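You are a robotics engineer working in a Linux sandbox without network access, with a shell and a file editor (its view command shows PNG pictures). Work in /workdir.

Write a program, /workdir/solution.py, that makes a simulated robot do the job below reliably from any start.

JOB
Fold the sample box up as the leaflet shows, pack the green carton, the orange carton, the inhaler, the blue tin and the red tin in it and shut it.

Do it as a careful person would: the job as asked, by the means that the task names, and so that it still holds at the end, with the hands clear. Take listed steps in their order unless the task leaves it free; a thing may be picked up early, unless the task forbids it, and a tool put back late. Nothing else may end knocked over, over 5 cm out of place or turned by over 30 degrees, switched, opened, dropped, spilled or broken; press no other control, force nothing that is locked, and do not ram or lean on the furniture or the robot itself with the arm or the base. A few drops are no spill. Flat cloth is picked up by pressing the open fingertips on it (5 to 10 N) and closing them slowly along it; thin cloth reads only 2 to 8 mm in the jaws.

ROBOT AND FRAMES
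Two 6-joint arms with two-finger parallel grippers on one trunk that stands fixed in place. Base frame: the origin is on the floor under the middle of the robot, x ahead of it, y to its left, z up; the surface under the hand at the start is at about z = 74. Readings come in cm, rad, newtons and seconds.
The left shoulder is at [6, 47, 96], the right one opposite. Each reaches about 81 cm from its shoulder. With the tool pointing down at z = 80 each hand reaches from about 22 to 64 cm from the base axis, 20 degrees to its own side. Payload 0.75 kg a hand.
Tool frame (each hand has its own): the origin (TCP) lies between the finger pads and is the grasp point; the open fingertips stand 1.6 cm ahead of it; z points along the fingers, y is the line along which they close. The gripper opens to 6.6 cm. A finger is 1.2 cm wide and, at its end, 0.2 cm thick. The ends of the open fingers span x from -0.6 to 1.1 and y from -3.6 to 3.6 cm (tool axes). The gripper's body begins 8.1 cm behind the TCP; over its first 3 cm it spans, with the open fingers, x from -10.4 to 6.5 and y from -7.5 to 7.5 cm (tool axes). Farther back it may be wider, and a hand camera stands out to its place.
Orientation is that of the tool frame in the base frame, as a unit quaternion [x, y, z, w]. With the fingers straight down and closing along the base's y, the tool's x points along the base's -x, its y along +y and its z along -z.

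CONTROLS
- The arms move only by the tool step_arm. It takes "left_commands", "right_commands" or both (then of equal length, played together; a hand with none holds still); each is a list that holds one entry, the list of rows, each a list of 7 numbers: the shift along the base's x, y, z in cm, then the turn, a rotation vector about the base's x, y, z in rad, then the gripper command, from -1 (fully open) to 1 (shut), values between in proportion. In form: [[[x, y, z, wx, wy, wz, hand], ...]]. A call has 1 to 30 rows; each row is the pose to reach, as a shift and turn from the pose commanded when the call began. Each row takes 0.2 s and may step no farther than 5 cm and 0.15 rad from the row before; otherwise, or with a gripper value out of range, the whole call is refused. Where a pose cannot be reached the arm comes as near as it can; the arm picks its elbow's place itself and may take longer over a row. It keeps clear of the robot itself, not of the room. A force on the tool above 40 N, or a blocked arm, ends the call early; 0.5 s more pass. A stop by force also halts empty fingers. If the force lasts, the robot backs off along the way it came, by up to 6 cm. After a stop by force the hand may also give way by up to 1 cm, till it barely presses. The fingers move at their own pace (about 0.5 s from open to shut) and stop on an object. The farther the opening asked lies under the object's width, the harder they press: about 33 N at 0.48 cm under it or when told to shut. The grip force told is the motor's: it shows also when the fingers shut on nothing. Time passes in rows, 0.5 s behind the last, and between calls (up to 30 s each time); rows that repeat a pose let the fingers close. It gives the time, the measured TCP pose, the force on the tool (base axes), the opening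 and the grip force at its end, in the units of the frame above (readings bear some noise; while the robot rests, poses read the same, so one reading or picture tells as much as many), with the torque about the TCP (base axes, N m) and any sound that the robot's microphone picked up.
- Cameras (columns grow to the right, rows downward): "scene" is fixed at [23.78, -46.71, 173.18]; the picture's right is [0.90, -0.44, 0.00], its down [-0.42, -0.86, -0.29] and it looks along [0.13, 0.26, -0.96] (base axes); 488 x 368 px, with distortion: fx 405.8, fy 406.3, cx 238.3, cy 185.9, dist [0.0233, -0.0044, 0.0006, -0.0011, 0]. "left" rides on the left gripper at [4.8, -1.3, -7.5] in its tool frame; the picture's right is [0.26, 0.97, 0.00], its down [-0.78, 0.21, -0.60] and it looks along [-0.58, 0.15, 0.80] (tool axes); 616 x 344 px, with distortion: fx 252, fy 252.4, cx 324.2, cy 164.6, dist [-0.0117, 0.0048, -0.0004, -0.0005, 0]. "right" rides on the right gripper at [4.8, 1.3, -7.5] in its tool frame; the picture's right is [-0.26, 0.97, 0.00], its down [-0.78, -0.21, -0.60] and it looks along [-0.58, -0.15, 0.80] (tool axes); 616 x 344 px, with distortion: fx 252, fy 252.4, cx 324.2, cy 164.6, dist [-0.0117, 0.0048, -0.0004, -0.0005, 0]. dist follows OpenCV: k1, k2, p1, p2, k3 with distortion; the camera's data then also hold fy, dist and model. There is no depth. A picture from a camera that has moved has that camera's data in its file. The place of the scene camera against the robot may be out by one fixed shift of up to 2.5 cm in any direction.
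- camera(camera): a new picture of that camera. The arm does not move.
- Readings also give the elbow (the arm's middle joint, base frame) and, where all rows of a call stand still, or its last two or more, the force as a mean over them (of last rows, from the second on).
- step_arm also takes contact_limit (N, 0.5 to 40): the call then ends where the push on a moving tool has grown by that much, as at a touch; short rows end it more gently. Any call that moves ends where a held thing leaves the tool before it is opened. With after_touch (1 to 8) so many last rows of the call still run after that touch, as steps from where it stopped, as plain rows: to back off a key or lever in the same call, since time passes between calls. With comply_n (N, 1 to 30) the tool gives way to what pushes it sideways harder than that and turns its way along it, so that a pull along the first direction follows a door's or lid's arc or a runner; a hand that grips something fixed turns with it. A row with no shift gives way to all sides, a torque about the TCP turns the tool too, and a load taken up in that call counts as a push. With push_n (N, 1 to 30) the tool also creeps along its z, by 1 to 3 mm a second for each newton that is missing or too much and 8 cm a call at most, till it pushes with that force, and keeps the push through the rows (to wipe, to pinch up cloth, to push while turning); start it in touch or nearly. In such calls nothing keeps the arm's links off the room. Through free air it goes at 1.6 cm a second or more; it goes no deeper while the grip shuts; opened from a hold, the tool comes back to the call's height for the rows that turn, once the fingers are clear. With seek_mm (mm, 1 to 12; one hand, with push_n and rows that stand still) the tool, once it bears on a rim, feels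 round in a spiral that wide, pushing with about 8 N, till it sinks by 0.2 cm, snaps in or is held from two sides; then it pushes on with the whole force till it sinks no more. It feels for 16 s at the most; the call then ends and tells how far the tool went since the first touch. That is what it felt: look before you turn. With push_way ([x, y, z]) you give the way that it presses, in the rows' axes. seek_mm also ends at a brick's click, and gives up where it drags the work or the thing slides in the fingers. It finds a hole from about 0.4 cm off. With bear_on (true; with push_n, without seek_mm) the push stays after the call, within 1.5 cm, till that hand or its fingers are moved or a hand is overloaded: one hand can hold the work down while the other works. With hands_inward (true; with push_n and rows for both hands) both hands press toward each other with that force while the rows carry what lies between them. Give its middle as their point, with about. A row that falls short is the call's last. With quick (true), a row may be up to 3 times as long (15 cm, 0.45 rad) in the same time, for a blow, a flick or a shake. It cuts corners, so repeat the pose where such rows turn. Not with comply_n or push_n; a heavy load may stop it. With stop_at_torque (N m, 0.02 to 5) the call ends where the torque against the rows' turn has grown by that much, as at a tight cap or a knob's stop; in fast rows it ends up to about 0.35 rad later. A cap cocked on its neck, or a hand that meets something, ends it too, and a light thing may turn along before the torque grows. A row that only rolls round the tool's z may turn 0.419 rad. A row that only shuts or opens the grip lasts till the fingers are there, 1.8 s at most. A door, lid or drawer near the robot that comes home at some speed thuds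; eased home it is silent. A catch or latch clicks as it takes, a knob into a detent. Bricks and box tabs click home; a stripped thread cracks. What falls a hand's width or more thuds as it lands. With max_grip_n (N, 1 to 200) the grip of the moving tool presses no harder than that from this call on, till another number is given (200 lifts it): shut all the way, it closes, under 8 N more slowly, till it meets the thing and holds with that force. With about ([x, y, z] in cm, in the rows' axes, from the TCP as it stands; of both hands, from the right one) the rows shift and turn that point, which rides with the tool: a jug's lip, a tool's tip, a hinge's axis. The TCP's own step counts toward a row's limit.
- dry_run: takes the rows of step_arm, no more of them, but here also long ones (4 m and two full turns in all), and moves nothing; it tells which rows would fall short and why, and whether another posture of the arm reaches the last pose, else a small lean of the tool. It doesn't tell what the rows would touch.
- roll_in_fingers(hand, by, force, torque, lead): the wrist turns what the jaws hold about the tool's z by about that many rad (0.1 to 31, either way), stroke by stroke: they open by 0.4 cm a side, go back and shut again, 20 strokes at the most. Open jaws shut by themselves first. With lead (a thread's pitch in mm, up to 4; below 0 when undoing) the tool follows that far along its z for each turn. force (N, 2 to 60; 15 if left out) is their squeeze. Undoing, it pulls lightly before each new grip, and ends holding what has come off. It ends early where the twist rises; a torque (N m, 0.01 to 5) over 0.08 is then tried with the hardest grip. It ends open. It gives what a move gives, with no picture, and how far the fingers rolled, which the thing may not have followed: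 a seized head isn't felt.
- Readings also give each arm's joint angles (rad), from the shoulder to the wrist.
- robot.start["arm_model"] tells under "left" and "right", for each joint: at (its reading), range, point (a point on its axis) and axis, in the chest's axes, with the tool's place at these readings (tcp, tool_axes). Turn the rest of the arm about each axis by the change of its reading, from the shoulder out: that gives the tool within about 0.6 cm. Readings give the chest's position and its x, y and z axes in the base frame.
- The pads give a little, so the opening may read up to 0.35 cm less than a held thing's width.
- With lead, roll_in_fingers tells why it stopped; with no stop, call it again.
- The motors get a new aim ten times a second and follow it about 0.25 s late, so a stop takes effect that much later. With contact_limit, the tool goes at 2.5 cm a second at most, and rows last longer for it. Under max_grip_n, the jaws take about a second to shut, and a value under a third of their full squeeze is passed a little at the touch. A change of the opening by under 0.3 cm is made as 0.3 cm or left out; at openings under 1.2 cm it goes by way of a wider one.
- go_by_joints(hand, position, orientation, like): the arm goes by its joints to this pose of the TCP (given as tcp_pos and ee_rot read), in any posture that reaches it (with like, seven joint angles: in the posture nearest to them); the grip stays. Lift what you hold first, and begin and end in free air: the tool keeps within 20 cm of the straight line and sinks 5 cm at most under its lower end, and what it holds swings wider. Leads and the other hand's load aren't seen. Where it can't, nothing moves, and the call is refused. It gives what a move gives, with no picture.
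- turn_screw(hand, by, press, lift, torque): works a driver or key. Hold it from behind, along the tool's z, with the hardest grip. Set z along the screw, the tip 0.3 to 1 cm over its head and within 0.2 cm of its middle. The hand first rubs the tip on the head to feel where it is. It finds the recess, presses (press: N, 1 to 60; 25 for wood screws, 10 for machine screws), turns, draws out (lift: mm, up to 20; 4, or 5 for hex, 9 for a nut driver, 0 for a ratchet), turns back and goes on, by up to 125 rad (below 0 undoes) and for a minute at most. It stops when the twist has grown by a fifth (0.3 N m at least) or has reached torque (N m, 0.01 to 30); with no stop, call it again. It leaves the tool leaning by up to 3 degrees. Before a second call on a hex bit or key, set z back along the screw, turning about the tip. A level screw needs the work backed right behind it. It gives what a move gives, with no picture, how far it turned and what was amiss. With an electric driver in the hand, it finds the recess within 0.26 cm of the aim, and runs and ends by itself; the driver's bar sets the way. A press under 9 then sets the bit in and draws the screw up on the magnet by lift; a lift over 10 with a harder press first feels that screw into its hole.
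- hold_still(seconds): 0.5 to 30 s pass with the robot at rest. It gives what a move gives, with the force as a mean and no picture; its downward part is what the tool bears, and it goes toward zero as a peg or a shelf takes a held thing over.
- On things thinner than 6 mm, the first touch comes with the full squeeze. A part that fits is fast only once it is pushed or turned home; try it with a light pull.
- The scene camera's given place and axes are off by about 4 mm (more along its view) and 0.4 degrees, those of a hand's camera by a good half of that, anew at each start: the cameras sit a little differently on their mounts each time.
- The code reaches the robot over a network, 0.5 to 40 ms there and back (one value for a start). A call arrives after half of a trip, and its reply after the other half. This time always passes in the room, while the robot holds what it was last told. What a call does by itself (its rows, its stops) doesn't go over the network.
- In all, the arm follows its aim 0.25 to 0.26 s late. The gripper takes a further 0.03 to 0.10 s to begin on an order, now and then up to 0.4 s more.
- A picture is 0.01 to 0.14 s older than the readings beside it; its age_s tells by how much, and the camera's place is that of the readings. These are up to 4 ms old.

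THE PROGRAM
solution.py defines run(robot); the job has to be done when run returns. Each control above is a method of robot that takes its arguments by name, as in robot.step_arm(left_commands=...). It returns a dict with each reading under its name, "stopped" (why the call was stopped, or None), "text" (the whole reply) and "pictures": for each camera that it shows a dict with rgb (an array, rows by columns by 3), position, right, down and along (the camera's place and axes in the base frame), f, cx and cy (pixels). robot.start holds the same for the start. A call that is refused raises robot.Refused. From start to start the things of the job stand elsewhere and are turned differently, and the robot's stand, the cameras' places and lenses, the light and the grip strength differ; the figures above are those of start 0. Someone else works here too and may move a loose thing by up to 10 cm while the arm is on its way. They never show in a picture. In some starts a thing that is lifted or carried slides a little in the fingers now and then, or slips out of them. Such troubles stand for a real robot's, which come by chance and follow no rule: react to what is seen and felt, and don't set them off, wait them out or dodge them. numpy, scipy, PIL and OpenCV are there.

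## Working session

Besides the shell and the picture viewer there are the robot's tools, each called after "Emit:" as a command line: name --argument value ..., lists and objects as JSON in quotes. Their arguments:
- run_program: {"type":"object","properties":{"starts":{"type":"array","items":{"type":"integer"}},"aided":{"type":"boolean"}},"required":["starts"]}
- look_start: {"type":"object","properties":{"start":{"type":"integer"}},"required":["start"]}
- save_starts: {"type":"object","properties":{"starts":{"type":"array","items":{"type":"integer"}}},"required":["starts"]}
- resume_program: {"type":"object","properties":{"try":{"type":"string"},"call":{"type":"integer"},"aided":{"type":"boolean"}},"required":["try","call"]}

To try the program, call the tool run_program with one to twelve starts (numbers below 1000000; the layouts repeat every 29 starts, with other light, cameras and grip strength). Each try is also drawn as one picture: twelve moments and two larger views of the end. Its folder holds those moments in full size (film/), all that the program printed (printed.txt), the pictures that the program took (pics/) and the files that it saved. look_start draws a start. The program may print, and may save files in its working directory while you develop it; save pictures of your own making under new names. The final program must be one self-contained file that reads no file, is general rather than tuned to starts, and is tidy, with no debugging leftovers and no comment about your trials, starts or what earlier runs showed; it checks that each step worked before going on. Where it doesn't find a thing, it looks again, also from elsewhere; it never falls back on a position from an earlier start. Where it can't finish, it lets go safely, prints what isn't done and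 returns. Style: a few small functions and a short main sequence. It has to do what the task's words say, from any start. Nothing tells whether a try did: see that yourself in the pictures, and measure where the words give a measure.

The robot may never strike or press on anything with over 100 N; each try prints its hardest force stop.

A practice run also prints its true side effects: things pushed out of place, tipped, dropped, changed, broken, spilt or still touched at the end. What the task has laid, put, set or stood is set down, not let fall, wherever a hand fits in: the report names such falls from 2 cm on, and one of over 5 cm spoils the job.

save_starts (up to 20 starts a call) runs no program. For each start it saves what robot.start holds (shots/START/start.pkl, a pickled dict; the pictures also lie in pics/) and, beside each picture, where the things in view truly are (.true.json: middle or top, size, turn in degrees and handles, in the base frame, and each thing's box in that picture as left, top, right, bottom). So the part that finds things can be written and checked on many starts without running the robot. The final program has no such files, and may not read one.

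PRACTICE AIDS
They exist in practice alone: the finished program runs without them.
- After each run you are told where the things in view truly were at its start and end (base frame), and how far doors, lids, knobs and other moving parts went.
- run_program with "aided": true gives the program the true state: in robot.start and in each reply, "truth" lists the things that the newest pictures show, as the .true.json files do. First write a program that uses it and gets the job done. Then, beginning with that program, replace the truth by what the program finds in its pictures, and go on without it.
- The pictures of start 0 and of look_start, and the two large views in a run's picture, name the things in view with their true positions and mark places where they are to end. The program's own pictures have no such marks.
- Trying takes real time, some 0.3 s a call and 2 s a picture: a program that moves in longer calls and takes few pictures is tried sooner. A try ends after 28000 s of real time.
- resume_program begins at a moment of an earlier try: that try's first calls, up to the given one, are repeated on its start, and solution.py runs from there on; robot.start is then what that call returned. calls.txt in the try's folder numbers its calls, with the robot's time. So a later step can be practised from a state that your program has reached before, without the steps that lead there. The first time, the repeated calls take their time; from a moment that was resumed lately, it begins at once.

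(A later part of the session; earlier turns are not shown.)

```bash
cd /workdir; python3 - <<'EOF'
import json,glob,collections
names=collections.Counter()
for f in glob.glob('shots/*/pics/*.true.json'):
    for t in json.load(open(f))['things']: names[t['name']]+=1
print(names)
for f in ('shots/0/pics/000_right.true.json','shots/2/pics/000_scene.true.json'):
  for t in json.load(open(f))['things']:
    if 'lid' in t['name'] or 'board' in t['name'] or 'leaf' in t['name']: print(t)
EOF
cat dev/top.py | head -40
```

```text
Counter({'sample box': 120, 'green carton': 120, 'sample box inside': 120, 'orange carton': 120, 'inhaler': 120, 'blue tin': 120, 'red tin': 120, 'sample box front wall': 120, 'sample box wall top': 117, 'sample box inner wall': 117, 'sample box left front ear': 111, 'sample box back wall': 111, 'sample box left side': 108, 'sample box right side': 105, 'sample box right front ear': 105, 'sample board': 84, 'sample box right back ear': 54, 'sample box left back ear': 21, 'sample box leaflet': 12, 'sample box left lid wing': 9, 'sample box lid': 6})
{'name': 'sample board', 'centre': [39.2, 11.4, 74.4], 'size': [16.0, 28.0, 0.9], 'yaw': -164.0, 'tilt': 0, 'foot_top_z': [74.0, 74.9], 'box': [446, -20, 650, 87]}
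{'name': 'sample board', 'centre': [40.9, 5.6, 74.4], 'size': [16.0, 28.0, 0.9], 'yaw': -159.0, 'tilt': 0, 'foot_top_z': [74.0, 74.9], 'box': [147, 103, 239, 172]}
import sys; sys.path.insert(0,'/workdir/dev')
from rect import *
def top(pic,z=74,s=3,X=(0,90),Y=(-70,70)):
    y,x=np.meshgrid(np.arange(Y[1],Y[0],-1/s),np.arange(X[1],X[0],-1/s))
    m=project(pic,np.stack([x,y,x*0+z],-1)).astype(np.float32)
    im=cv2.remap(np.ascontiguousarray(pic['rgb'][:,:,::-1]),m[...,0],m[...,1],cv2.INTER_LINEAR)
    for a in range(X[0],X[1],10):
        for b in range(Y[0],Y[1],10):
            cv2.circle(im,(int((Y[1]-b)*s),int((X[1]-a)*s)),2 if b==0 else 1,(255,255,0),-1)
    for sy in (47,-47): cv2.circle(im,(int((Y[1]-sy)*s),int((X[1]-6)*s)),int(60*s),(0,0,255),1)
    return im
if __name__=='__main__':
    ims=[]
    for i in range(20):
        s=pickle.load(open(f'shots/{i}/start.pkl','rb'))
        im=top(s['pictures']['scene']); cv2.putText(im,str(i),(5,20),0,0.7,(0,255,255),2); ims.append(im)
    cv2.imwrite('m.png',np.vstack([np.hstack(ims[r*4:r*4+4]) for r in range(5)]))
```

```bash
cd /workdir; ls; ls dev; wc -l dev/core.py dev/devkit.py solution.py; ls -d runs/* | tail -3
```

```text
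dev
m.png
pics
runs
s0.png
shots
solution.py
start0
stats.py
stats2.py
stats3.py
D.pkl
D2.pkl
__pycache__
arm0.py
core.py
devkit.py
kin.py
rect.py
t1.py
t10.py
t11.py
t12.py
t13.py
t2.py
t3.py
t4.py
t5.py
t6.py
t7.py
t8.py
t9.py
top.py
track.py
  423 dev/core.py
  135 dev/devkit.py
   38 solution.py
  596 total
runs/031_start5
runs/032_start5
runs/033_start5
```

```bash
cd /workdir; cat dev/core.py
```

```text
import cv2
import numpy as np
from numpy.linalg import inv, norm
from scipy.spatial.transform import Rotation

X, Y, Z = np.eye(3)
DEG = np.pi / 180
TABLE = 74.0


# ---------------------------------------------------------------- geometry

def rot(v):
    return cv2.Rodrigues(np.asarray(v, float))[0]


def rotvec(R):
    return Rotation.from_matrix(R).as_rotvec()


def pose(R=np.eye(3), p=(0, 0, 0)):
    T = np.eye(4)
    T[:3, :3], T[:3, 3] = R, p
    return T


def twist(d):
    return pose(rot(d[:3]), d[3:])


def at(T, p):
    return np.asarray(p, float) @ T[:3, :3].T + T[:3, 3]


def turn(axis, angle, point):
    """The motion that turns about a line."""
    R, point = rot(np.asarray(axis) * angle), np.asarray(point, float)
    return pose(R, point - R @ point)


def shift(*p):
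    return pose(p=p)


def unit(v):
    return np.asarray(v, float) / norm(v)


# ---------------------------------------------------------------- arm kinematics (sign: right 1, left -1)

LIMITS = np.array([[-3.05, 3.05], [-1.81, 1.22], [0.035, 3.1], [-3.05, 3.05], [-1.83, 2.19], [-3.05, 3.05]])
LINKS = ((0, 0, 0), (6, 0, 30), (0, 0, 30), (0, 0, 0), (0, 0, 0), (0, 0, 19.97))
MOUNT = {'right': twist([-0.448, -0.582, 1.759, 4.8, 1.3, -7.5]), 'left': twist([-0.544, -0.418, 1.264, 4.8, -1.3, -7.5])}
SIGN = {'right': 1, 'left': -1}


def chain(sign, q):
    """The frames behind each joint; the last is the tool's."""
    T, frames = shift(6, -47 * sign, 96), []
    for axis, angle, link in zip((Z * sign, Y, Y, Z * sign, Y, Z * sign), q, LINKS):
        R = rot(axis * angle)
        T = T @ pose(R, R @ link)
        frames.append(T)
    return frames


def fk(sign, q):
    return chain(sign, q)[-1]


def ik(sign, T):
    """Joint angles, elbow up. Beyond its reach the arm is taken as stretched."""
    w = T[:3, 3] - LINKS[5][2] * T[:3, 2] - (6, -47 * sign, 96)
    upper, bend = np.hypot(6, 30), np.arctan2(6, 30)
    elbow = np.arccos(np.clip((w @ w - upper ** 2 - 900) / (60 * upper), -1, 1))
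    lift = np.arctan2(np.hypot(w[0], w[1]), w[2]) - np.arctan2(30 * np.sin(elbow), upper + 30 * np.cos(elbow))
    waist = np.arctan2(w[1], w[0])
    M = (rot(Z * waist) @ rot(Y * (lift + elbow))).T @ T[:3, :3]
    roll, pitch, spin = np.arctan2(M[1, 2], M[0, 2]), np.arccos(np.clip(M[2, 2], -1, 1)), np.arctan2(M[2, 1], -M[2, 0])
    return np.array([waist * sign, lift - bend, elbow + bend, roll * sign, pitch, spin * sign])


# ---------------------------------------------------------------- the box: u across, v toward the front wall, z up

CARD = 0.3


def _panels():
    """name: (parent, point on the crease, crease axis, outline of the flat blank)"""
    def both(*pts):
        return list(pts) + [(-u, v) for u, v in pts[::-1]]
    P = {'base': (None, (0, 0), X, both((9.15, -7.16), (9.15, 7.16))),
         'front': ('base', (0, 7.16), X, both((9.3, 7.16), (9.3, 12.06))),
         'top': ('front', (0, 12.06), X, both((8.86, 12.06), (8.86, 12.74))),
         'inner': ('top', (0, 12.74), X, both((8.86, 12.74), (8.57, 17.43))),
         'back': ('base', (0, -7.16), -X, both((9.15, -12.04), (9.15, -7.16))),
         'lid': ('back', (0, -12.04), -X, both((8.68, -25.36), (8.68, -12.04))),
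         'flap': ('lid', (0, -25.36), -X, both((7.0, -29.35), (8.17, -25.36)))}
    for s, n in ((1, 'far '), (-1, 'near ')):
        def one(*pts):
            return [(s * u, v) for u, v in pts][::s]
        P[n + 'side'] = ('base', (s * 9.15, 0), -s * Y, one((9.15, -6.83), (14.02, -6.83), (14.02, 6.83), (9.15, 6.83)))
        P[n + 'front ear'] = (n + 'side', (0, 6.83), X,
                              one((9.45, 6.83), (13.83, 6.83), (13.83, 10.8), (12.83, 12.79), (9.45, 12.79)))
        P[n + 'back ear'] = (n + 'side', (0, -6.83), -X,
                             one((9.45, -12.49), (12.83, -12.49), (13.83, -10.5), (13.83, -6.83), (9.45, -6.83)))
        P[n + 'wing'] = ('lid', (s * 8.68, 0), -s * Y, one((8.68, -24.65), (12.74, -23.07), (12.74, -17.2), (11.69, -15.15),
                                                          (10.42, -13.51), (9.6, -13.0), (8.68, -12.75)))
        P[n + 'tab'] = ('inner', (0, 17.43), X, one((3.35, 17.41), (6.75, 17.41), (6.65, 17.73), (3.45, 17.73)))
    return P


PANELS = _panels()
NAMES = list(PANELS)
OUTLINE, STEP, LINE = range(3)


def panel_frames(angles):
    """For each panel, the motion from the flat blank (its mid-plane at z = 0) into the box frame."""
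    F = []
    for (parent, point, axis, _), angle in zip(PANELS.values(), angles):
        F.append(F[NAMES.index(parent)] @ turn(axis, angle, (*point, 0)) if parent else shift(0, 0, CARD / 2))
    return np.array(F)


class Edges:
    """Points along the card's edges, creases and slots, and the faces that hide them."""

    def __init__(self):
        self.faces, rows = [], []
        self.moved_by = np.zeros((len(NAMES), len(NAMES)))
        for k, (name, (parent, point, axis, outline)) in enumerate(PANELS.items()):
            if parent:
                self.moved_by[k] = self.moved_by[NAMES.index(parent)]
                self.moved_by[k, k] = 1
            A = np.c_[np.array(outline), np.zeros(len(outline))]
            D = np.roll(A, -1, 0) - A
            N = np.cross(D / norm(D, axis=1)[:, None], Z)
            self.faces.append((np.r_[N, [Z, -Z]], np.r_[(N * A).sum(1), CARD / 2, CARD / 2]))
            for a, d, n in zip(A, D, N):
                crease = parent not in (None, 'front', 'top', 'inner') and abs(n @ axis) + abs((a - (*point, 0)) @ n) < 0.01
                count = max(1, int(norm(d) / 0.6))
                rows += [[k, *(a + d * (i + 0.5) / count + Z * up * CARD / 2), *unit(d), *n, up, crease and up > 0]
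                         for i in range(count) for up in (1, -1)]
        rows += [[0, s * u, 6.45, 0.05, *X, *Y, 1, 2] for s in (1, -1) for u in np.linspace(3.8, 6.3, 5)]
        rows = np.array(rows)
        self.panel, self.point, self.along, self.out = rows[:, 0].astype(int), rows[:, 1:4], rows[:, 4:7], rows[:, 7:10]
        self.up, self.crease, self.slot = rows[:, 10], rows[:, 11] == 1, rows[:, 11] == 2

    def cast(self, F, eye, rays):
        depth = np.full(len(rays), np.inf)
        for T, (N, offset) in zip(F, self.faces):
            N = N @ T[:3, :3].T
            slope = rays @ N.T + 1e-12
            t = (offset - N @ (eye - T[:3, 3])) / slope
            enter, leave = np.where(slope < 0, t, 0).max(1), np.where(slope > 0, t, np.inf).min(1)
            depth = np.where(enter < leave, np.minimum(depth, enter), depth)
        return depth

    def visible(self, pic, C, angles):
        """The edges that a camera at C (box frame) sees: pixels, normals, kinds, widths and Jacobians."""
        F = panel_frames(angles)
        R = F[self.panel, :3, :3]
        P, along, out = (np.einsum('nij,nj->ni', R, v) for v in (self.point, self.along, self.out))
        P += F[self.panel, :3, 3]
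        eye, face = C[:3, 3], R[:, :, 2] * self.up[:, None]
        view = P - eye
        a, b, dist = (face * view).sum(1), (out * view).sum(1), norm(view, axis=1)
        line = (self.crease & (np.abs(angles[self.panel]) < 0.15) | self.slot) & (a < 0)
        q = view @ C[:3, :3]
        px = pixels(pic, q)
        i = np.flatnonzero((line | (a * b < 0) & ~self.slot) & (q[:, 2] > 2) & inside(pic, px, 4))
        i = i[self.cast(F, eye, view[i] / dist[i, None]) > dist[i] - np.where(self.slot[i], 0.35, 0.05)]
        side = np.cross(along[i], view[i])
        slant = norm(side, axis=1)
        side *= (np.sign(((out + face)[i] * side).sum(1)) / slant)[:, None]
        tangent, across, outward = (pixels(pic, q[i] + 0.05 * v @ C[:3, :3]) - px[i] for v in (along[i], out[i], side))
        n = tangent[:, ::-1] * (-1, 1)
        n *= (np.sign((n * outward).sum(1)) / norm(n, axis=1))[:, None]
        behind = np.array([self.cast(F, eye, view[i] / dist[i, None] + side * off)
                           for off in (1 / pic['f'], 3 / pic['f'] + 0.4 / dist[i, None])])
        step = (behind > dist[i] + 0.8).all(0) & np.isfinite(behind[0])
        kind = np.select([line[i], np.isinf(behind).all(0), step], [LINE, OUTLINE, STEP], -1)
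        width = np.where(kind == LINE, np.maximum(1, np.abs((across * n).sum(1)) * 2.9), 1)
        keep = (kind >= 0) & (slant > 0.25 * dist[i])
        i, n = i[keep], n[keep]
        g = pic['f'] / q[i, 2:] * np.c_[n, -(n * q[i, :2]).sum(1) / q[i, 2]]
        axes = np.array([T[:3, :3] @ p[2] for T, p in zip(F, PANELS.values())])
        points = np.array([at(T, (*p[1], 0)) for T, p in zip(F, PANELS.values())])
        by_angle = np.einsum('nkj,nj->nk', np.cross(axes, P[i, None] - points), g @ C[:3, :3].T) * self.moved_by[self.panel[i]]
        return px[i], n, kind[keep], width[keep], np.c_[np.cross(g, q[i]), -g], by_angle, self.panel[i]


EDGES = Edges()


# ---------------------------------------------------------------- pictures

def pixels(pic, q):
    x, y = q[..., 0] / q[..., 2], q[..., 1] / q[..., 2]
    k1, k2, p1, p2 = pic.get('dist', np.zeros(4))[:4]
    r = np.minimum(x * x + y * y, 4)
    d = 1 + k1 * r + k2 * r * r
    return np.stack([pic['f'] * (x * d + 2 * p1 * x * y + p2 * (r + 2 * x * x)) + pic['cx'],
                     pic.get('fy', pic['f']) * (y * d + p1 * (r + 2 * y * y) + 2 * p2 * x * y) + pic['cy']], -1)


def inside(pic, px, margin):
    return ((px > margin) & (px < np.array(pic['rgb'].shape[1::-1]) - 1 - margin)).all(-1)


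def given_pose(pic):
    u, _, v = np.linalg.svd(np.array([pic['right'], pic['down'], pic['along']]).T)
    return pose(u @ v, pic['position'])


def channels(pic):
    """Brownness, brightness and a mask of the robot's dark parts."""
    im = cv2.GaussianBlur(pic['rgb'].astype(np.float32), (0, 0), 0.8) + 6
    brown, top = np.log(im[..., 0] / im[..., 2]), im.max(2)
    dark = ((top < 85) & (brown < 0.3) | (top < 40)).astype(np.uint8)
    dark = cv2.dilate(cv2.morphologyEx(dark, cv2.MORPH_OPEN, np.ones((5, 5))), np.ones((7, 7)))
    return np.dstack([brown, np.log(im.mean(2)), dark]).astype(np.float32)


def match(img, px, n, kind, width, reach):
    """Search along each normal. Gives the offset, whether an edge was found, and whether the place is in view."""
    s = np.arange(-reach - 4, reach + 4.01, 0.5)
    profile = 0
    for o in (-1.5, 0, 1.5):
        m = (px[:, None] + (n[:, None] * s[:, None] + n[:, None, ::-1] * (-o, o)) * width[:, None, None]).astype(np.float32)
        profile = profile + cv2.remap(img, m[..., 0], m[..., 1], cv2.INTER_LINEAR, borderValue=(0, 0, 9)) / 3

    def tap(channel, *offsets):
        return np.array([profile[:, 8 + k:len(s) - 8 + k, channel] for k in offsets])
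    flanks = tap(1, -7, 7)
    e = np.choose(kind[:, None], [(tap(0, -3, -2) - tap(0, 2, 3)).mean(0) / 0.1, np.abs(tap(1, -2) - tap(1, 2))[0] / 0.06,
                                  ((flanks.min(0) + flanks.mean(0)) / 2 - tap(1, 0)[0]) / 0.035])
    hidden, s = tap(2, -3, 0, 3).sum(0) > 0.01, s[8:-8]
    peak = (e >= np.roll(e, 1, 1)) & (e > np.roll(e, -1, 1)) & (e > 1) & ~hidden
    score = peak * np.minimum(e, 3) * np.exp(-0.85 * (s / reach) ** 2)
    j, r = score[:, 1:-1].argmax(1) + 1, np.arange(len(px))
    a, b, c = e[r, j - 1], e[r, j], e[r, j + 1]
    seen = ~hidden[:, len(s) // 2]
    return (s[j] + 0.25 * np.clip((a - c) / np.minimum(a - 2 * b + c, -1e-6), -1, 1)) * width, (score[r, j] > 0) & seen, seen


# ---------------------------------------------------------------- what is known: calibration, box pose, crease angles

class Belief:
    """A Kalman filter over joint offsets, camera mounts, the box's pose and its crease angles."""
    JOINTS = {'right': slice(0, 6), 'left': slice(12, 18)}
    CAMERA = {'right': slice(6, 12), 'left': slice(18, 24), 'scene': slice(24, 30)}
    BOX, ANGLES = slice(30, 36), slice(36, 36 + len(NAMES))

    def __init__(self):
        arm = np.r_[np.array([1, 0.6, 0.6, 2, 1.5, 2.5]) * DEG, [0.3 * DEG] * 3, [0.3] * 3]
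        sd = np.r_[arm, arm, [0.5 * DEG] * 3, [1.5] * 3, np.full(6 + len(NAMES), 1e-4)]
        self.x, self.P = np.zeros(len(sd)), np.diag(sd ** 2)

    def reset(self, index, value, sd):
        self.P[index, :] = self.P[:, index] = 0
        self.x[index], self.P[index, index] = value, sd ** 2

    def place(self, x, y, yaw, sd, sd_yaw):
        for k, (value, s) in enumerate(((0, 1e-4), (0, 1e-4), (yaw, sd_yaw), (x, sd), (y, sd), (TABLE, 1e-3))):
            self.reset(self.BOX.start + k, value, s)

    def nudged(self, sd, sd_yaw):
        """The box may have slid on the table."""
        k = self.BOX.start + np.arange(2, 5)
        self.P[k, k] += np.array([sd_yaw * DEG, sd, sd]) ** 2

    def expect(self, name, degrees, sd):
        self.reset(self.ANGLES.start + NAMES.index(name), degrees * DEG, sd * DEG)

    def angle(self, name):
        return self.x[self.ANGLES][NAMES.index(name)] / DEG

    def doubt(self, name):
        return np.sqrt(np.diag(self.P)[self.ANGLES][NAMES.index(name)]) / DEG

    def box(self, x=None):
        b = (self.x if x is None else x)[self.BOX]
        return pose(rot(Z * b[2]) @ rot((b[0], b[1], 0)), b[3:])

    def panel(self, name):
        return panel_frames(self.x[self.ANGLES])[NAMES.index(name)]

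    def camera(self, name, pic, x=None):
        """Where the camera that took this picture truly was."""
        x = self.x if x is None else x
        C = given_pose(pic)
        if name in SIGN:
            read = C @ inv(MOUNT[name])
            q = ik(SIGN[name], read)
            C = fk(SIGN[name], q + x[self.JOINTS[name]]) @ inv(fk(SIGN[name], q)) @ C
        return C @ twist(x[self.CAMERA[name]])

    def fit(self, name, pic, reaches):
        """Fit the box to a picture. Gives the new state, its covariance, and how well the edges were met."""
        img, size = channels(pic), len(self.x)
        play = np.repeat([0.08 * DEG, 0.04] if name in SIGN else [0.01 * DEG, 0.01], 3)
        W = np.diag(np.r_[np.zeros(size), play ** -2.])
        W[:size, :size] = inv(self.P)
        x0 = np.r_[self.x, np.zeros(6)]

        def view(x):
            return inv(self.box(x)) @ self.camera(name, pic, x) @ twist(x[size:])
        x, back = x0.copy(), inv(view(x0))
        A = np.zeros((6, len(x)))
        for k in np.r_[self.JOINTS.get(name, []), self.CAMERA[name], self.BOX, size:size + 6].astype(int):
            D = back @ view(x0 + 1e-5 * (np.arange(len(x)) == k))
            A[:, k] = np.array([D[2, 1], D[0, 2], D[1, 0], *D[:3, 3]]) / 1e-5
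        for reach in reaches:
            px, n, kind, width, by_camera, by_angle, panel = EDGES.visible(pic, view(x), x[self.ANGLES])
            if len(px) < 5:
                return None
            offset, found, seen = match(img, px, n, kind, width, reach)
            J = by_camera @ A
            J[:, self.ANGLES] = by_angle
            dx = np.zeros(len(x))
            for k in range(5):
                sd = max(0.7, reach / (2 + k)) * np.sqrt(width)
                w = (found & ((kind == OUTLINE) | (reach <= 10))) / (1 + ((offset - J @ dx) / sd) ** 2) ** 2 / (4 * sd ** 2)
                H = J.T @ (J * w[:, None]) + W
                dx = np.linalg.solve(H, J.T @ (w * offset) - W @ (x - x0))
            x += dx
        met = found & (np.abs(offset - J @ dx) < 1.5 * np.sqrt(width))
        return dict(x=x[:size], P=inv(H)[:size, :size], px=px, kind=kind, met=met, seen=seen, panel=panel)

    def update(self, name, pic, reaches=(14, 10, 7, 4, 3, 3)):
        f = self.fit(name, pic, reaches)
        if f:
            self.x, self.P = f['x'], (f['P'] + f['P'].T) / 2
        return f


# ---------------------------------------------------------------- moving

OPEN, TIP = 6.6, np.array([0.2, 0, 1.6])
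SAG = np.array([0.145, 0.145, 0.145, 0.6, 0.45, 0.6]) * DEG     # a joint's give, for each N m of the arm's weight
SOFT = np.array([0.19, 0.19, 0.19, 0.6, 0.5, 0.6]) * DEG        # and for each N m of a push
STICK = np.array([0.13, 0.22, 0.25, 0.2, 0.24, 0.19]) * DEG     # what friction holds back without load
RUB = np.array([0.05, 0.09, 0.055, 0.1, 0.1, 0.1]) * DEG        # and for each N m


def loads(sign, q, push, finger):
    """The joints' torques from the arm's weight, and from a push of the fingertip that lies `finger` along y."""
    F = [shift(6, -47 * sign, 96)] + chain(sign, q)
    p = np.array([T[:3, 3] for T in F])
    axes = np.array([T[:3, :3] @ axis for T, axis in zip(F, (Z * sign, Y, Y, Z * sign, Y, Z * sign))])

    def torques(last, point, force):
        return (axes * np.cross(point - p[:6], force)).sum(1) * (np.arange(6) <= last) / 100
    weight = torques(1, p[1:3].mean(0), -7.8 * Z) + torques(2, p[2:4].mean(0), -7.8 * Z) + torques(5, at(F[6], -11 * Z), -8.3 * Z)
    return weight, torques(5, at(F[6], TIP + finger * Y), -push)


class Arm:
    """Moves the true tool along poses, leading each joint by what its give and its friction hold back."""

    def __init__(self, robot, belief, side):
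        self.robot, self.belief, self.side, self.sign = robot, belief, side, SIGN[side]
        self.reading, self.width = robot.start, robot.start[side + '_gripper_width']
        self.wanted, self.drag, self.push = self.joints(), np.zeros(6), np.zeros(3)
        self.aim = fk(self.sign, self.wanted - SAG * loads(self.sign, self.wanted, self.push, 0)[0])

    def joints(self):
        return np.delete(self.reading[self.side + '_joint angles'], 2)

    def offsets(self):
        return self.belief.x[Belief.JOINTS[self.side]]

    def pose(self):
        return fk(self.sign, self.joints() + self.offsets())

    @property
    def goal(self):
        return fk(self.sign, self.wanted + self.offsets())

    def opening(self):
        return self.reading[self.side + '_gripper_width']

    def move(self, *stops, speed=12, push=(0, 0, 0), finger=0, free=False, rest=0, **options):
        """Go through the stops: poses, openings, or (pose, opening). Gives False if the robot stopped short."""
        rows, A, w0, drag, pushed, push = [], self.goal, self.width, self.drag, self.push, np.array(push, float)
        q0 = self.joints() if free else self.wanted
        for stop in stops:
            B, w1 = stop if isinstance(stop, tuple) else (A, stop) if np.isscalar(stop) else (stop, w0)
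            d, r = B[:3, 3] - A[:3, 3], rotvec(B[:3, :3] @ A[:3, :3].T)
            count = int(np.ceil(max(norm(d) / (0.2 * speed), norm(r) / min(0.1, 0.02 * speed), norm(push - pushed) / 10, 1)))
            for f in np.arange(1, count + 1) / count:
                q = ik(self.sign, pose(rot(r * f) @ A[:3, :3], A[:3, 3] + d * f)) - self.offsets()
                weight, load = loads(self.sign, q, pushed + (push - pushed) * f, finger)
                lead = -SOFT * load if push.any() else q - q0
                drag, q0 = np.clip(drag + lead / (0.1 * DEG), -1, 1), q
                aim = fk(self.sign, q - SAG * weight - SOFT * load + drag * (STICK + RUB * np.abs(weight)))
                rows.append((aim, w0 + (w1 - w0) * f, q, drag))
            A, w0, pushed = B, w1, push
        rows += rows[-1:] * rest
        for i in range(0, len(rows), 30):
            part = rows[i:i + 30]
            commands = [[*(T[:3, 3] - self.aim[:3, 3]), *rotvec(T[:3, :3] @ self.aim[:3, :3].T),
                         float(np.clip(1 - 2 * w / OPEN, -1, 1))] for T, w, _, _ in part]
            self.reading = self.robot.step_arm(**{self.side + '_commands': [commands]}, **options)
            (self.aim, self.width, self.wanted, self.drag), self.push = part[-1], push
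            if self.reading['stopped']:
                self.wanted, self.push = self.joints(), np.zeros(3)
                self.aim = fk(self.sign, self.wanted)
                return False
        if free:
            read, meant = fk(self.sign, self.joints()), fk(self.sign, self.wanted)
            self.aim = pose(self.aim[:3, :3] @ rot(0.35 * rotvec(meant[:3, :3].T @ read[:3, :3])),
                            self.aim[:3, 3] + 0.35 * np.clip(read[:3, 3] - meant[:3, 3], -0.8, 0.8))
        return True

    def settle(self, tolerance=0.12):
        """In free air: correct till the tool is where it is meant to be."""
        for _ in range(4):
            if norm(self.pose()[:3, 3] - self.goal[:3, 3]) < tolerance:
                break
            self.move(self.goal, free=True)
```

```bash
cd /workdir; cat dev/devkit.py; cat solution.py; cat dev/top.py
```

```text
import pickle, os, time
from core import *
np.set_printoptions(precision=2,suppress=True,linewidth=170)
TRUE={'front':'front wall','top':'wall top','inner':'inner wall','back':'back wall','lid':'lid','flap':'lid flap'}
for a,b in (('far','left'),('near','right')):
    TRUE.update({a+' side':b+' side',a+' front ear':b+' front ear',a+' back ear':b+' back ear',a+' wing':b+' lid wing'})
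SHORT={n:''.join(w[0] for w in n.split()).upper() if ' ' in n else n for n in TRUE}
class Proxy:
    def __init__(s,robot,n=0): s._r=robot; s.n=n; s.start=robot.start; s.Refused=robot.Refused; s.last=robot.start; s.log=[]; s.pics=[]; s.before=lambda:None
    def __getattr__(s,name):
        f=getattr(s._r,name)
        def call(**kw):
            s.before(); r=f(**kw); s.n+=1; s.last=r
            if name=='camera': s.pics.append((s.n,kw['camera'],r['pictures'][kw['camera']],r.get('truth')))
            else:
                s.log.append((s.n,name,kw,{k:v for k,v in r.items() if k!='pictures'}))
                ex=[l for l in r['text'].split('\n') if not l.startswith(('left','right','chest','t:','stop'))]
                if r.get('stopped') or ex: print('  !',s.n,r.get('stopped'),ex)
            return r
        return call
def truth(robot):
    T={t['name'].replace('sample box ',''):t for t in robot.last.get('truth') or []}
    b=T.get('sample box'); s=''
    if b: s='box %s %s tilt %s | '%(b['centre'],round((b['yaw']+360)%360-180),b['tilt'])
    return s+' '.join('%s=%.1f'%(SHORT[n],T[m]['now']) for n,m in TRUE.items() if m in T and abs(T[m]['now'])>0.25)
def believed(b):
    x=b.x[b.BOX]
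    return 'box [%.1f %.1f] %.1f | '%(x[3],x[4],x[2]/DEG)+' '.join('%s=%d~%d'%(SHORT[n],round(b.angle(n)),b.doubt(n)) for n in TRUE if abs(b.angle(n))>0.25)
def draw(pic,f,sc=1,label=''):
    im=cv2.resize(np.ascontiguousarray(pic['rgb'][:,:,::-1]),None,fx=sc,fy=sc,interpolation=cv2.INTER_CUBIC)
    if f:
        for p,t,ok,s in zip(f['px'],f['kind'],f['met'],f['seen']):
            if s: cv2.circle(im,tuple(((p+0.5)*sc-0.5).round().astype(int)),1,((0,255,0),(255,255,0),(0,255,255))[t] if ok else (0,0,255),-1)
    cv2.putText(im,label,(4,16),0,0.55,(255,0,255),2)
    return im
def grid(ims,n):
    ims=list(ims); h=max(i.shape[0] for i in ims); w=max(i.shape[1] for i in ims)
    ims=[cv2.copyMakeBorder(i,0,h-i.shape[0],0,w-i.shape[1],0) for i in ims]
    while len(ims)%n: ims.append(ims[0]*0)
    return np.vstack([np.hstack(ims[i:i+n]) for i in range(0,len(ims),n)])
class Dev:
    def __init__(s,robot,ck=None):
        s.robot=Proxy(robot); s.b=Belief(); s.ims=[]
        s.R=Arm(s.robot,s.b,'right'); s.L=Arm(s.robot,s.b,'left')
        s.snaps={}; s.robot.before=s.snap; s.K=None
        if ck:
            d=pickle.load(open('/workdir/runs/'+(ck if ck.endswith('pkl') else ck+'/snaps.pkl'),'rb'))
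            if 'n' not in d:
                s.snaps=d; d=min(d.values(),key=lambda v:abs(v['t']-robot.start['t'])); print('resumed at',d['n'])
                s.snaps={k:v for k,v in s.snaps.items() if k<=d['n']}
            s.robot.n=d['n']; s.b.x,s.b.P=d['x'].copy(),d['P'].copy(); s.K=d.get('K')
            s.R.__dict__.update(d['R']); s.L.__dict__.update(d['L'])
    def snap(s):
        f=lambda a:{k:({q:w for q,w in v.items() if q not in('pictures','truth','text','arm_model')} if k=='reading' else v) for k,v in a.__dict__.items() if k not in('robot','belief')}
        s.snaps[s.robot.n]=dict(n=s.robot.n,t=s.robot.last.get('t',-99),x=s.b.x.copy(),P=s.b.P.astype(np.float64).copy(),R=f(s.R),L=f(s.L),K=s.K)
    def ck(s,name):
        f=lambda a:{k:v for k,v in a.__dict__.items() if k not in('robot','belief')}
        pickle.dump(dict(n=s.robot.n,x=s.b.x,P=s.b.P,R=f(s.R),L=f(s.L)),open(name+'.pkl','wb')); print('CK',name,s.robot.n)
    def look(s,name,label='',fit=True,**kw):
        pic=s.robot.camera(camera=name)['pictures'][name]
        f=s.b.update(name,pic,**kw) if fit else None
        s.ims.append(draw(pic,f,label='%d %s'%(s.robot.n,label)))
        if fit: print('look',s.robot.n,name,label,*(('met %d/%d'%(f['met'].sum(),f['seen'].sum()),believed(s.b)) if f else ()),'|| TRUE',truth(s.robot))
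    def state(s,a,label=''):
        Bi=inv(s.b.box()); T=a.pose()
        print('  ',s.robot.n,label,a.side[0],'tip',at(Bi@T,(0,0,1.6)),'err',Bi[:3,:3]@(T[:3,3]-a.goal[:3,3]),'rot',Bi[:3,:3]@rotvec(T[:3,:3]@a.goal[:3,:3].T)/DEG,'w',a.opening(),'gf',a.reading[a.side+'_grip_force'],'F',Bi[:3,:3]@a.reading[a.side+'_wrist_force'],'|',truth(s.robot))
    def end(s,n=3):
        if s.ims: cv2.imwrite('views.png',grid(s.ims,n))
        pickle.dump((s.robot.log,s.robot.pics),open('log.pkl','wb'))
        s.snap(); pickle.dump(s.snaps,open('snaps.pkl','wb'))
DOWN=np.diag([-1.,1,-1])
def reach_ok(a,T,m=0.08):
    q=ik(a.sign,T)
    return q[2]>0.45 and np.all(q>LIMITS[:,0]+m) and np.all(q<LIMITS[:,1]-m) and abs(q[3])<1.8 and q[4]>0.3
def calibrate(d,NR=8,NL=6):
    rng=np.random.default_rng(1); R,L=d.R,d.L
    box=[t for t in d.robot.start['truth'] if t['name']=='sample box'][0]; c=np.array(box['centre'])
    d.b.place(c[0],c[1],((box['yaw']+360)%360-180)*DEG,0.3,DEG)
    L.move(pose(DOWN,(32,32,105)),free=True)
    for a,N in ((R,NR),(L,NL)):
        n=0
        for it in range(20000):
            if n>=N: break
            tilt=rng.uniform(-0.6,0.6,2) if a is R else rng.uniform(-0.9,0.9,2)
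            Rm=rot([*tilt,0])@rot(Z*rng.uniform(-1.7,1.7))@DOWN
            look=Rm@np.array([-0.42,-0.15*a.sign,0.9])
            if look[2]>-0.7: continue
            cam=c+[*rng.uniform(-6,6,2),0]+(Y*5 if a is L else 0)-look*rng.uniform(22,28)
            p=cam-Rm@np.array([4.8,1.3*a.sign,-7.5]); T=pose(Rm,p); wr=p-20*Rm[:,2]
            if p[2]<82 or p[0]<26 or p[0]>42 or wr[0]>45 or wr[0]<22 or not reach_ok(a,T): continue
            w=rotvec(Rm@a.goal[:3,:3].T)
            if n and not 0.6<norm(w)<1.4: continue
            if not all(reach_ok(a,pose(rot(w*f)@a.goal[:3,:3],a.goal[:3,3]*(1-f)+p*f)) for f in (0.25,0.5,0.75)): continue
            a.move(T,free=True); err(d,a); d.look(a.side,reaches=(22,22,14,14,8,4,3,3)); n+=1
        a.move(pose(DOWN,(32,-35*a.sign,98)),free=True)
    d.look('scene',reaches=(16,12,8,4,3,3)); print(d.b.x[:30]); d.ims=[]
def tool(z,y,tip,offset=0):
    """The tool pose whose fingers point along z and close along y, with the point `offset` along y from the tips' middle at tip."""
    z=unit(z); y=unit(np.asarray(y,float)-z*(z@y)); R=np.array([np.cross(y,z),y,z]).T
    return pose(R,np.asarray(tip,float)-R@(TIP+Y*offset))
def tips(d,a):
    T=inv(d.b.box())@a.pose(); w=a.opening()/2
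    return at(T,TIP-Y*w),at(T,TIP+Y*w)
def watch(d,a,eye,target):
    look=unit(np.array(target,float)-eye); right=unit(np.cross(look,Z)); C=pose(np.array([right,np.cross(look,right),look]).T,eye)
    best=None
    for spin in np.arange(0,360,10)*DEG:
        T=C@pose(rot(Z*spin))@inv(MOUNT[a.side])
        if reach_ok(a,T) and (best is None or T[2,2]<best[2,2]): best=T
    return best
def st(d,a,label=''):
    Bi=inv(d.b.box()); T=a.pose()
    print(d.robot.n,label,a.side[0],'tips',*tips(d,a),'w',a.opening(),'gf',a.reading[a.side+'_grip_force'],'F',(Bi[:3,:3]@a.reading[a.side+'_wrist_force']).round(),'|',truth(d.robot))
def lean(a,p,deg):
    """Finger direction leaning from the arm's shoulder toward p."""
    h=unit(np.r_[np.asarray(p)[:2]-(6,-47*a.sign),0])
    return h*np.sin(deg*DEG)-Z*np.cos(deg*DEG), np.cross(Z,h)

def err(d,a,label=''):
    T=a.pose(); print(d.robot.n,label,a.side[0],'err',T[:3,3]-a.goal[:3,3],(rotvec(T[:3,:3]@a.goal[:3,:3].T)/DEG).round(1),'dq',(a.joints()-a.wanted)/DEG)
def tbox(robot):
    b=[t for t in robot.last['truth'] if t['name']=='sample box'][0]
    ax=[t for t in robot.last['truth'] if t['name'] in('sample box front wall','sample box back wall','sample box left side','sample box right side')]
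    yaw=(b['yaw']-180)*DEG
    if ax:
        a=np.arctan2(ax[0]['axis'][1],ax[0]['axis'][0]); yaw+=(a-yaw+np.pi/4)%(np.pi/2)-np.pi/4
    return pose(rot(Z*yaw),(*b['centre'][:2],74))
def tang(robot,n):
    return [t['now'] for t in robot.last['truth'] if t['name']=='sample box '+TRUE[n]][0]
class Track:
    def __init__(s,d):
        if d.K is None: d.K=d.b.box()@inv(tbox(d.robot))
        s.d=d; s.K=d.K
    def __call__(s):
        B=s.K@tbox(s.d.robot); s.d.b.x[32:35]=np.arctan2(B[1,0],B[0,0]),B[0,3],B[1,3]; return s.d.b.box()
import sys; sys.path.insert(0,'/workdir/dev')
from devkit import *
def run(robot):
    d=Dev(robot,'027_start5'); R,L=d.R,d.L; tr=Track(d); B=tr()
    def S(phi,w,z=0.3,u=8.3):
        y=np.array([np.cos(phi*DEG),0,np.sin(phi*DEG)])
        return B@tool((y[2],0,-y[0]),-y,(u,0,z),w/2)
    d.look('left',fit=False)
    def mom(): return ' My %.2f'%(inv(B)[:3,:3]@R.reading['right_moment'])[1]+' phi %.1f'%(np.arcsin(-R.pose()[2,1])/DEG)
    for k in range(4):
        B=tr(); th=tang(d.robot,'far side')
        R.move((S(-2,6.6,3),6.6),free=True); R.move(S(-2,6.6,1.3),free=True); R.move(S(-2,6.6,0.3),speed=4); tr(); st(d,R,'touch'+mom())
        P=-24*Z
        R.move(S(-2,6.6,0.3),push=P,finger=3.3); tr(); st(d,R,'push'+mom())
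        R.move(0,max_grip_n=15,rest=1,push=P,finger=3.3); tr(); st(d,R,'shut'+mom())
        B=tr(); u=tips(d,R)[1][0]
        for i,phi in enumerate((5,20,38)):
            w=R.opening()
            ok=R.move((S(phi,w,u=u-0.4*(i+1)),0),speed=6,push=P,finger=w/2); B0=B; tr(); st(d,R,str(phi)+mom())
        w=R.opening()
        if w<2: break
        R.move((S(38,w,u=u-1.2),w+0.5),max_grip_n=200); R.move((S(10,6.6,2,u=u-1.5),6.6)); tr(); st(d,R,'open')
    B=tr(); u=tips(d,R)[1][0]
    R.move(S(5,w,u=u),speed=8,push=P*0.3); tr(); st(d,R,'back')
    R.move((S(0,4,1.5,u=u-2),4),max_grip_n=200); R.move((S(0,6.6,1.5,u=u-3.3),6.6)); tr(); st(d,R,'open')
    ui=4.6
    def four(o):
        v=np.array(o)-(ui,0.3); w=norm(v); return S(np.arctan2(v[1],v[0])/DEG,w,u=ui),w
    def on(th,r): return (9.15+r*np.cos(th*DEG)+0.15*np.sin(th*DEG),0.15+r*np.sin(th*DEG)-0.15*np.cos(th*DEG))
    for top in (145,160,175):
        B=tr(); P=-22*Z
        R.move((S(15,6.6,1.2,u=ui+0.5),6.6),free=True); R.move(S(15,6.6,0.3,u=ui),speed=4); R.move(S(15,6.6,0.3,u=ui),push=P,finger=3.3); tr(); st(d,R,'down')
        way=[four(on(t,2.8)) for t in range(90,top+1,5)]
        for i in range(0,len(way),6):
            R.move(*way[i:i+6],push=P,speed=6); tr(); st(d,R,str(90+5*min(i+5,len(way)-1)))
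        d.look('left',fit=False)
        R.move(*way[::-2],push=P*0.7); R.move((S(15,6.6,0.3,u=ui),6.6),push=P*0.5); R.move(S(15,6.6,1.2,u=ui+1)); tr(); st(d,R,'open')
    d.end()
import sys; sys.path.insert(0,'/workdir/dev')
from rect import *
def top(pic,z=74,s=3,X=(0,90),Y=(-70,70)):
    y,x=np.meshgrid(np.arange(Y[1],Y[0],-1/s),np.arange(X[1],X[0],-1/s))
    m=project(pic,np.stack([x,y,x*0+z],-1)).astype(np.float32)
    im=cv2.remap(np.ascontiguousarray(pic['rgb'][:,:,::-1]),m[...,0],m[...,1],cv2.INTER_LINEAR)
    for a in range(X[0],X[1],10):
        for b in range(Y[0],Y[1],10):
            cv2.circle(im,(int((Y[1]-b)*s),int((X[1]-a)*s)),2 if b==0 else 1,(255,255,0),-1)
    for sy in (47,-47): cv2.circle(im,(int((Y[1]-sy)*s),int((X[1]-6)*s)),int(60*s),(0,0,255),1)
    return im
if __name__=='__main__':
    ims=[]
    for i in range(20):
        s=pickle.load(open(f'shots/{i}/start.pkl','rb'))
        im=top(s['pictures']['scene']); cv2.putText(im,str(i),(5,20),0,0.7,(0,255,255),2); ims.append(im)
    cv2.imwrite('m.png',np.vstack([np.hstack(ims[r*4:r*4+4]) for r in range(5)]))
```

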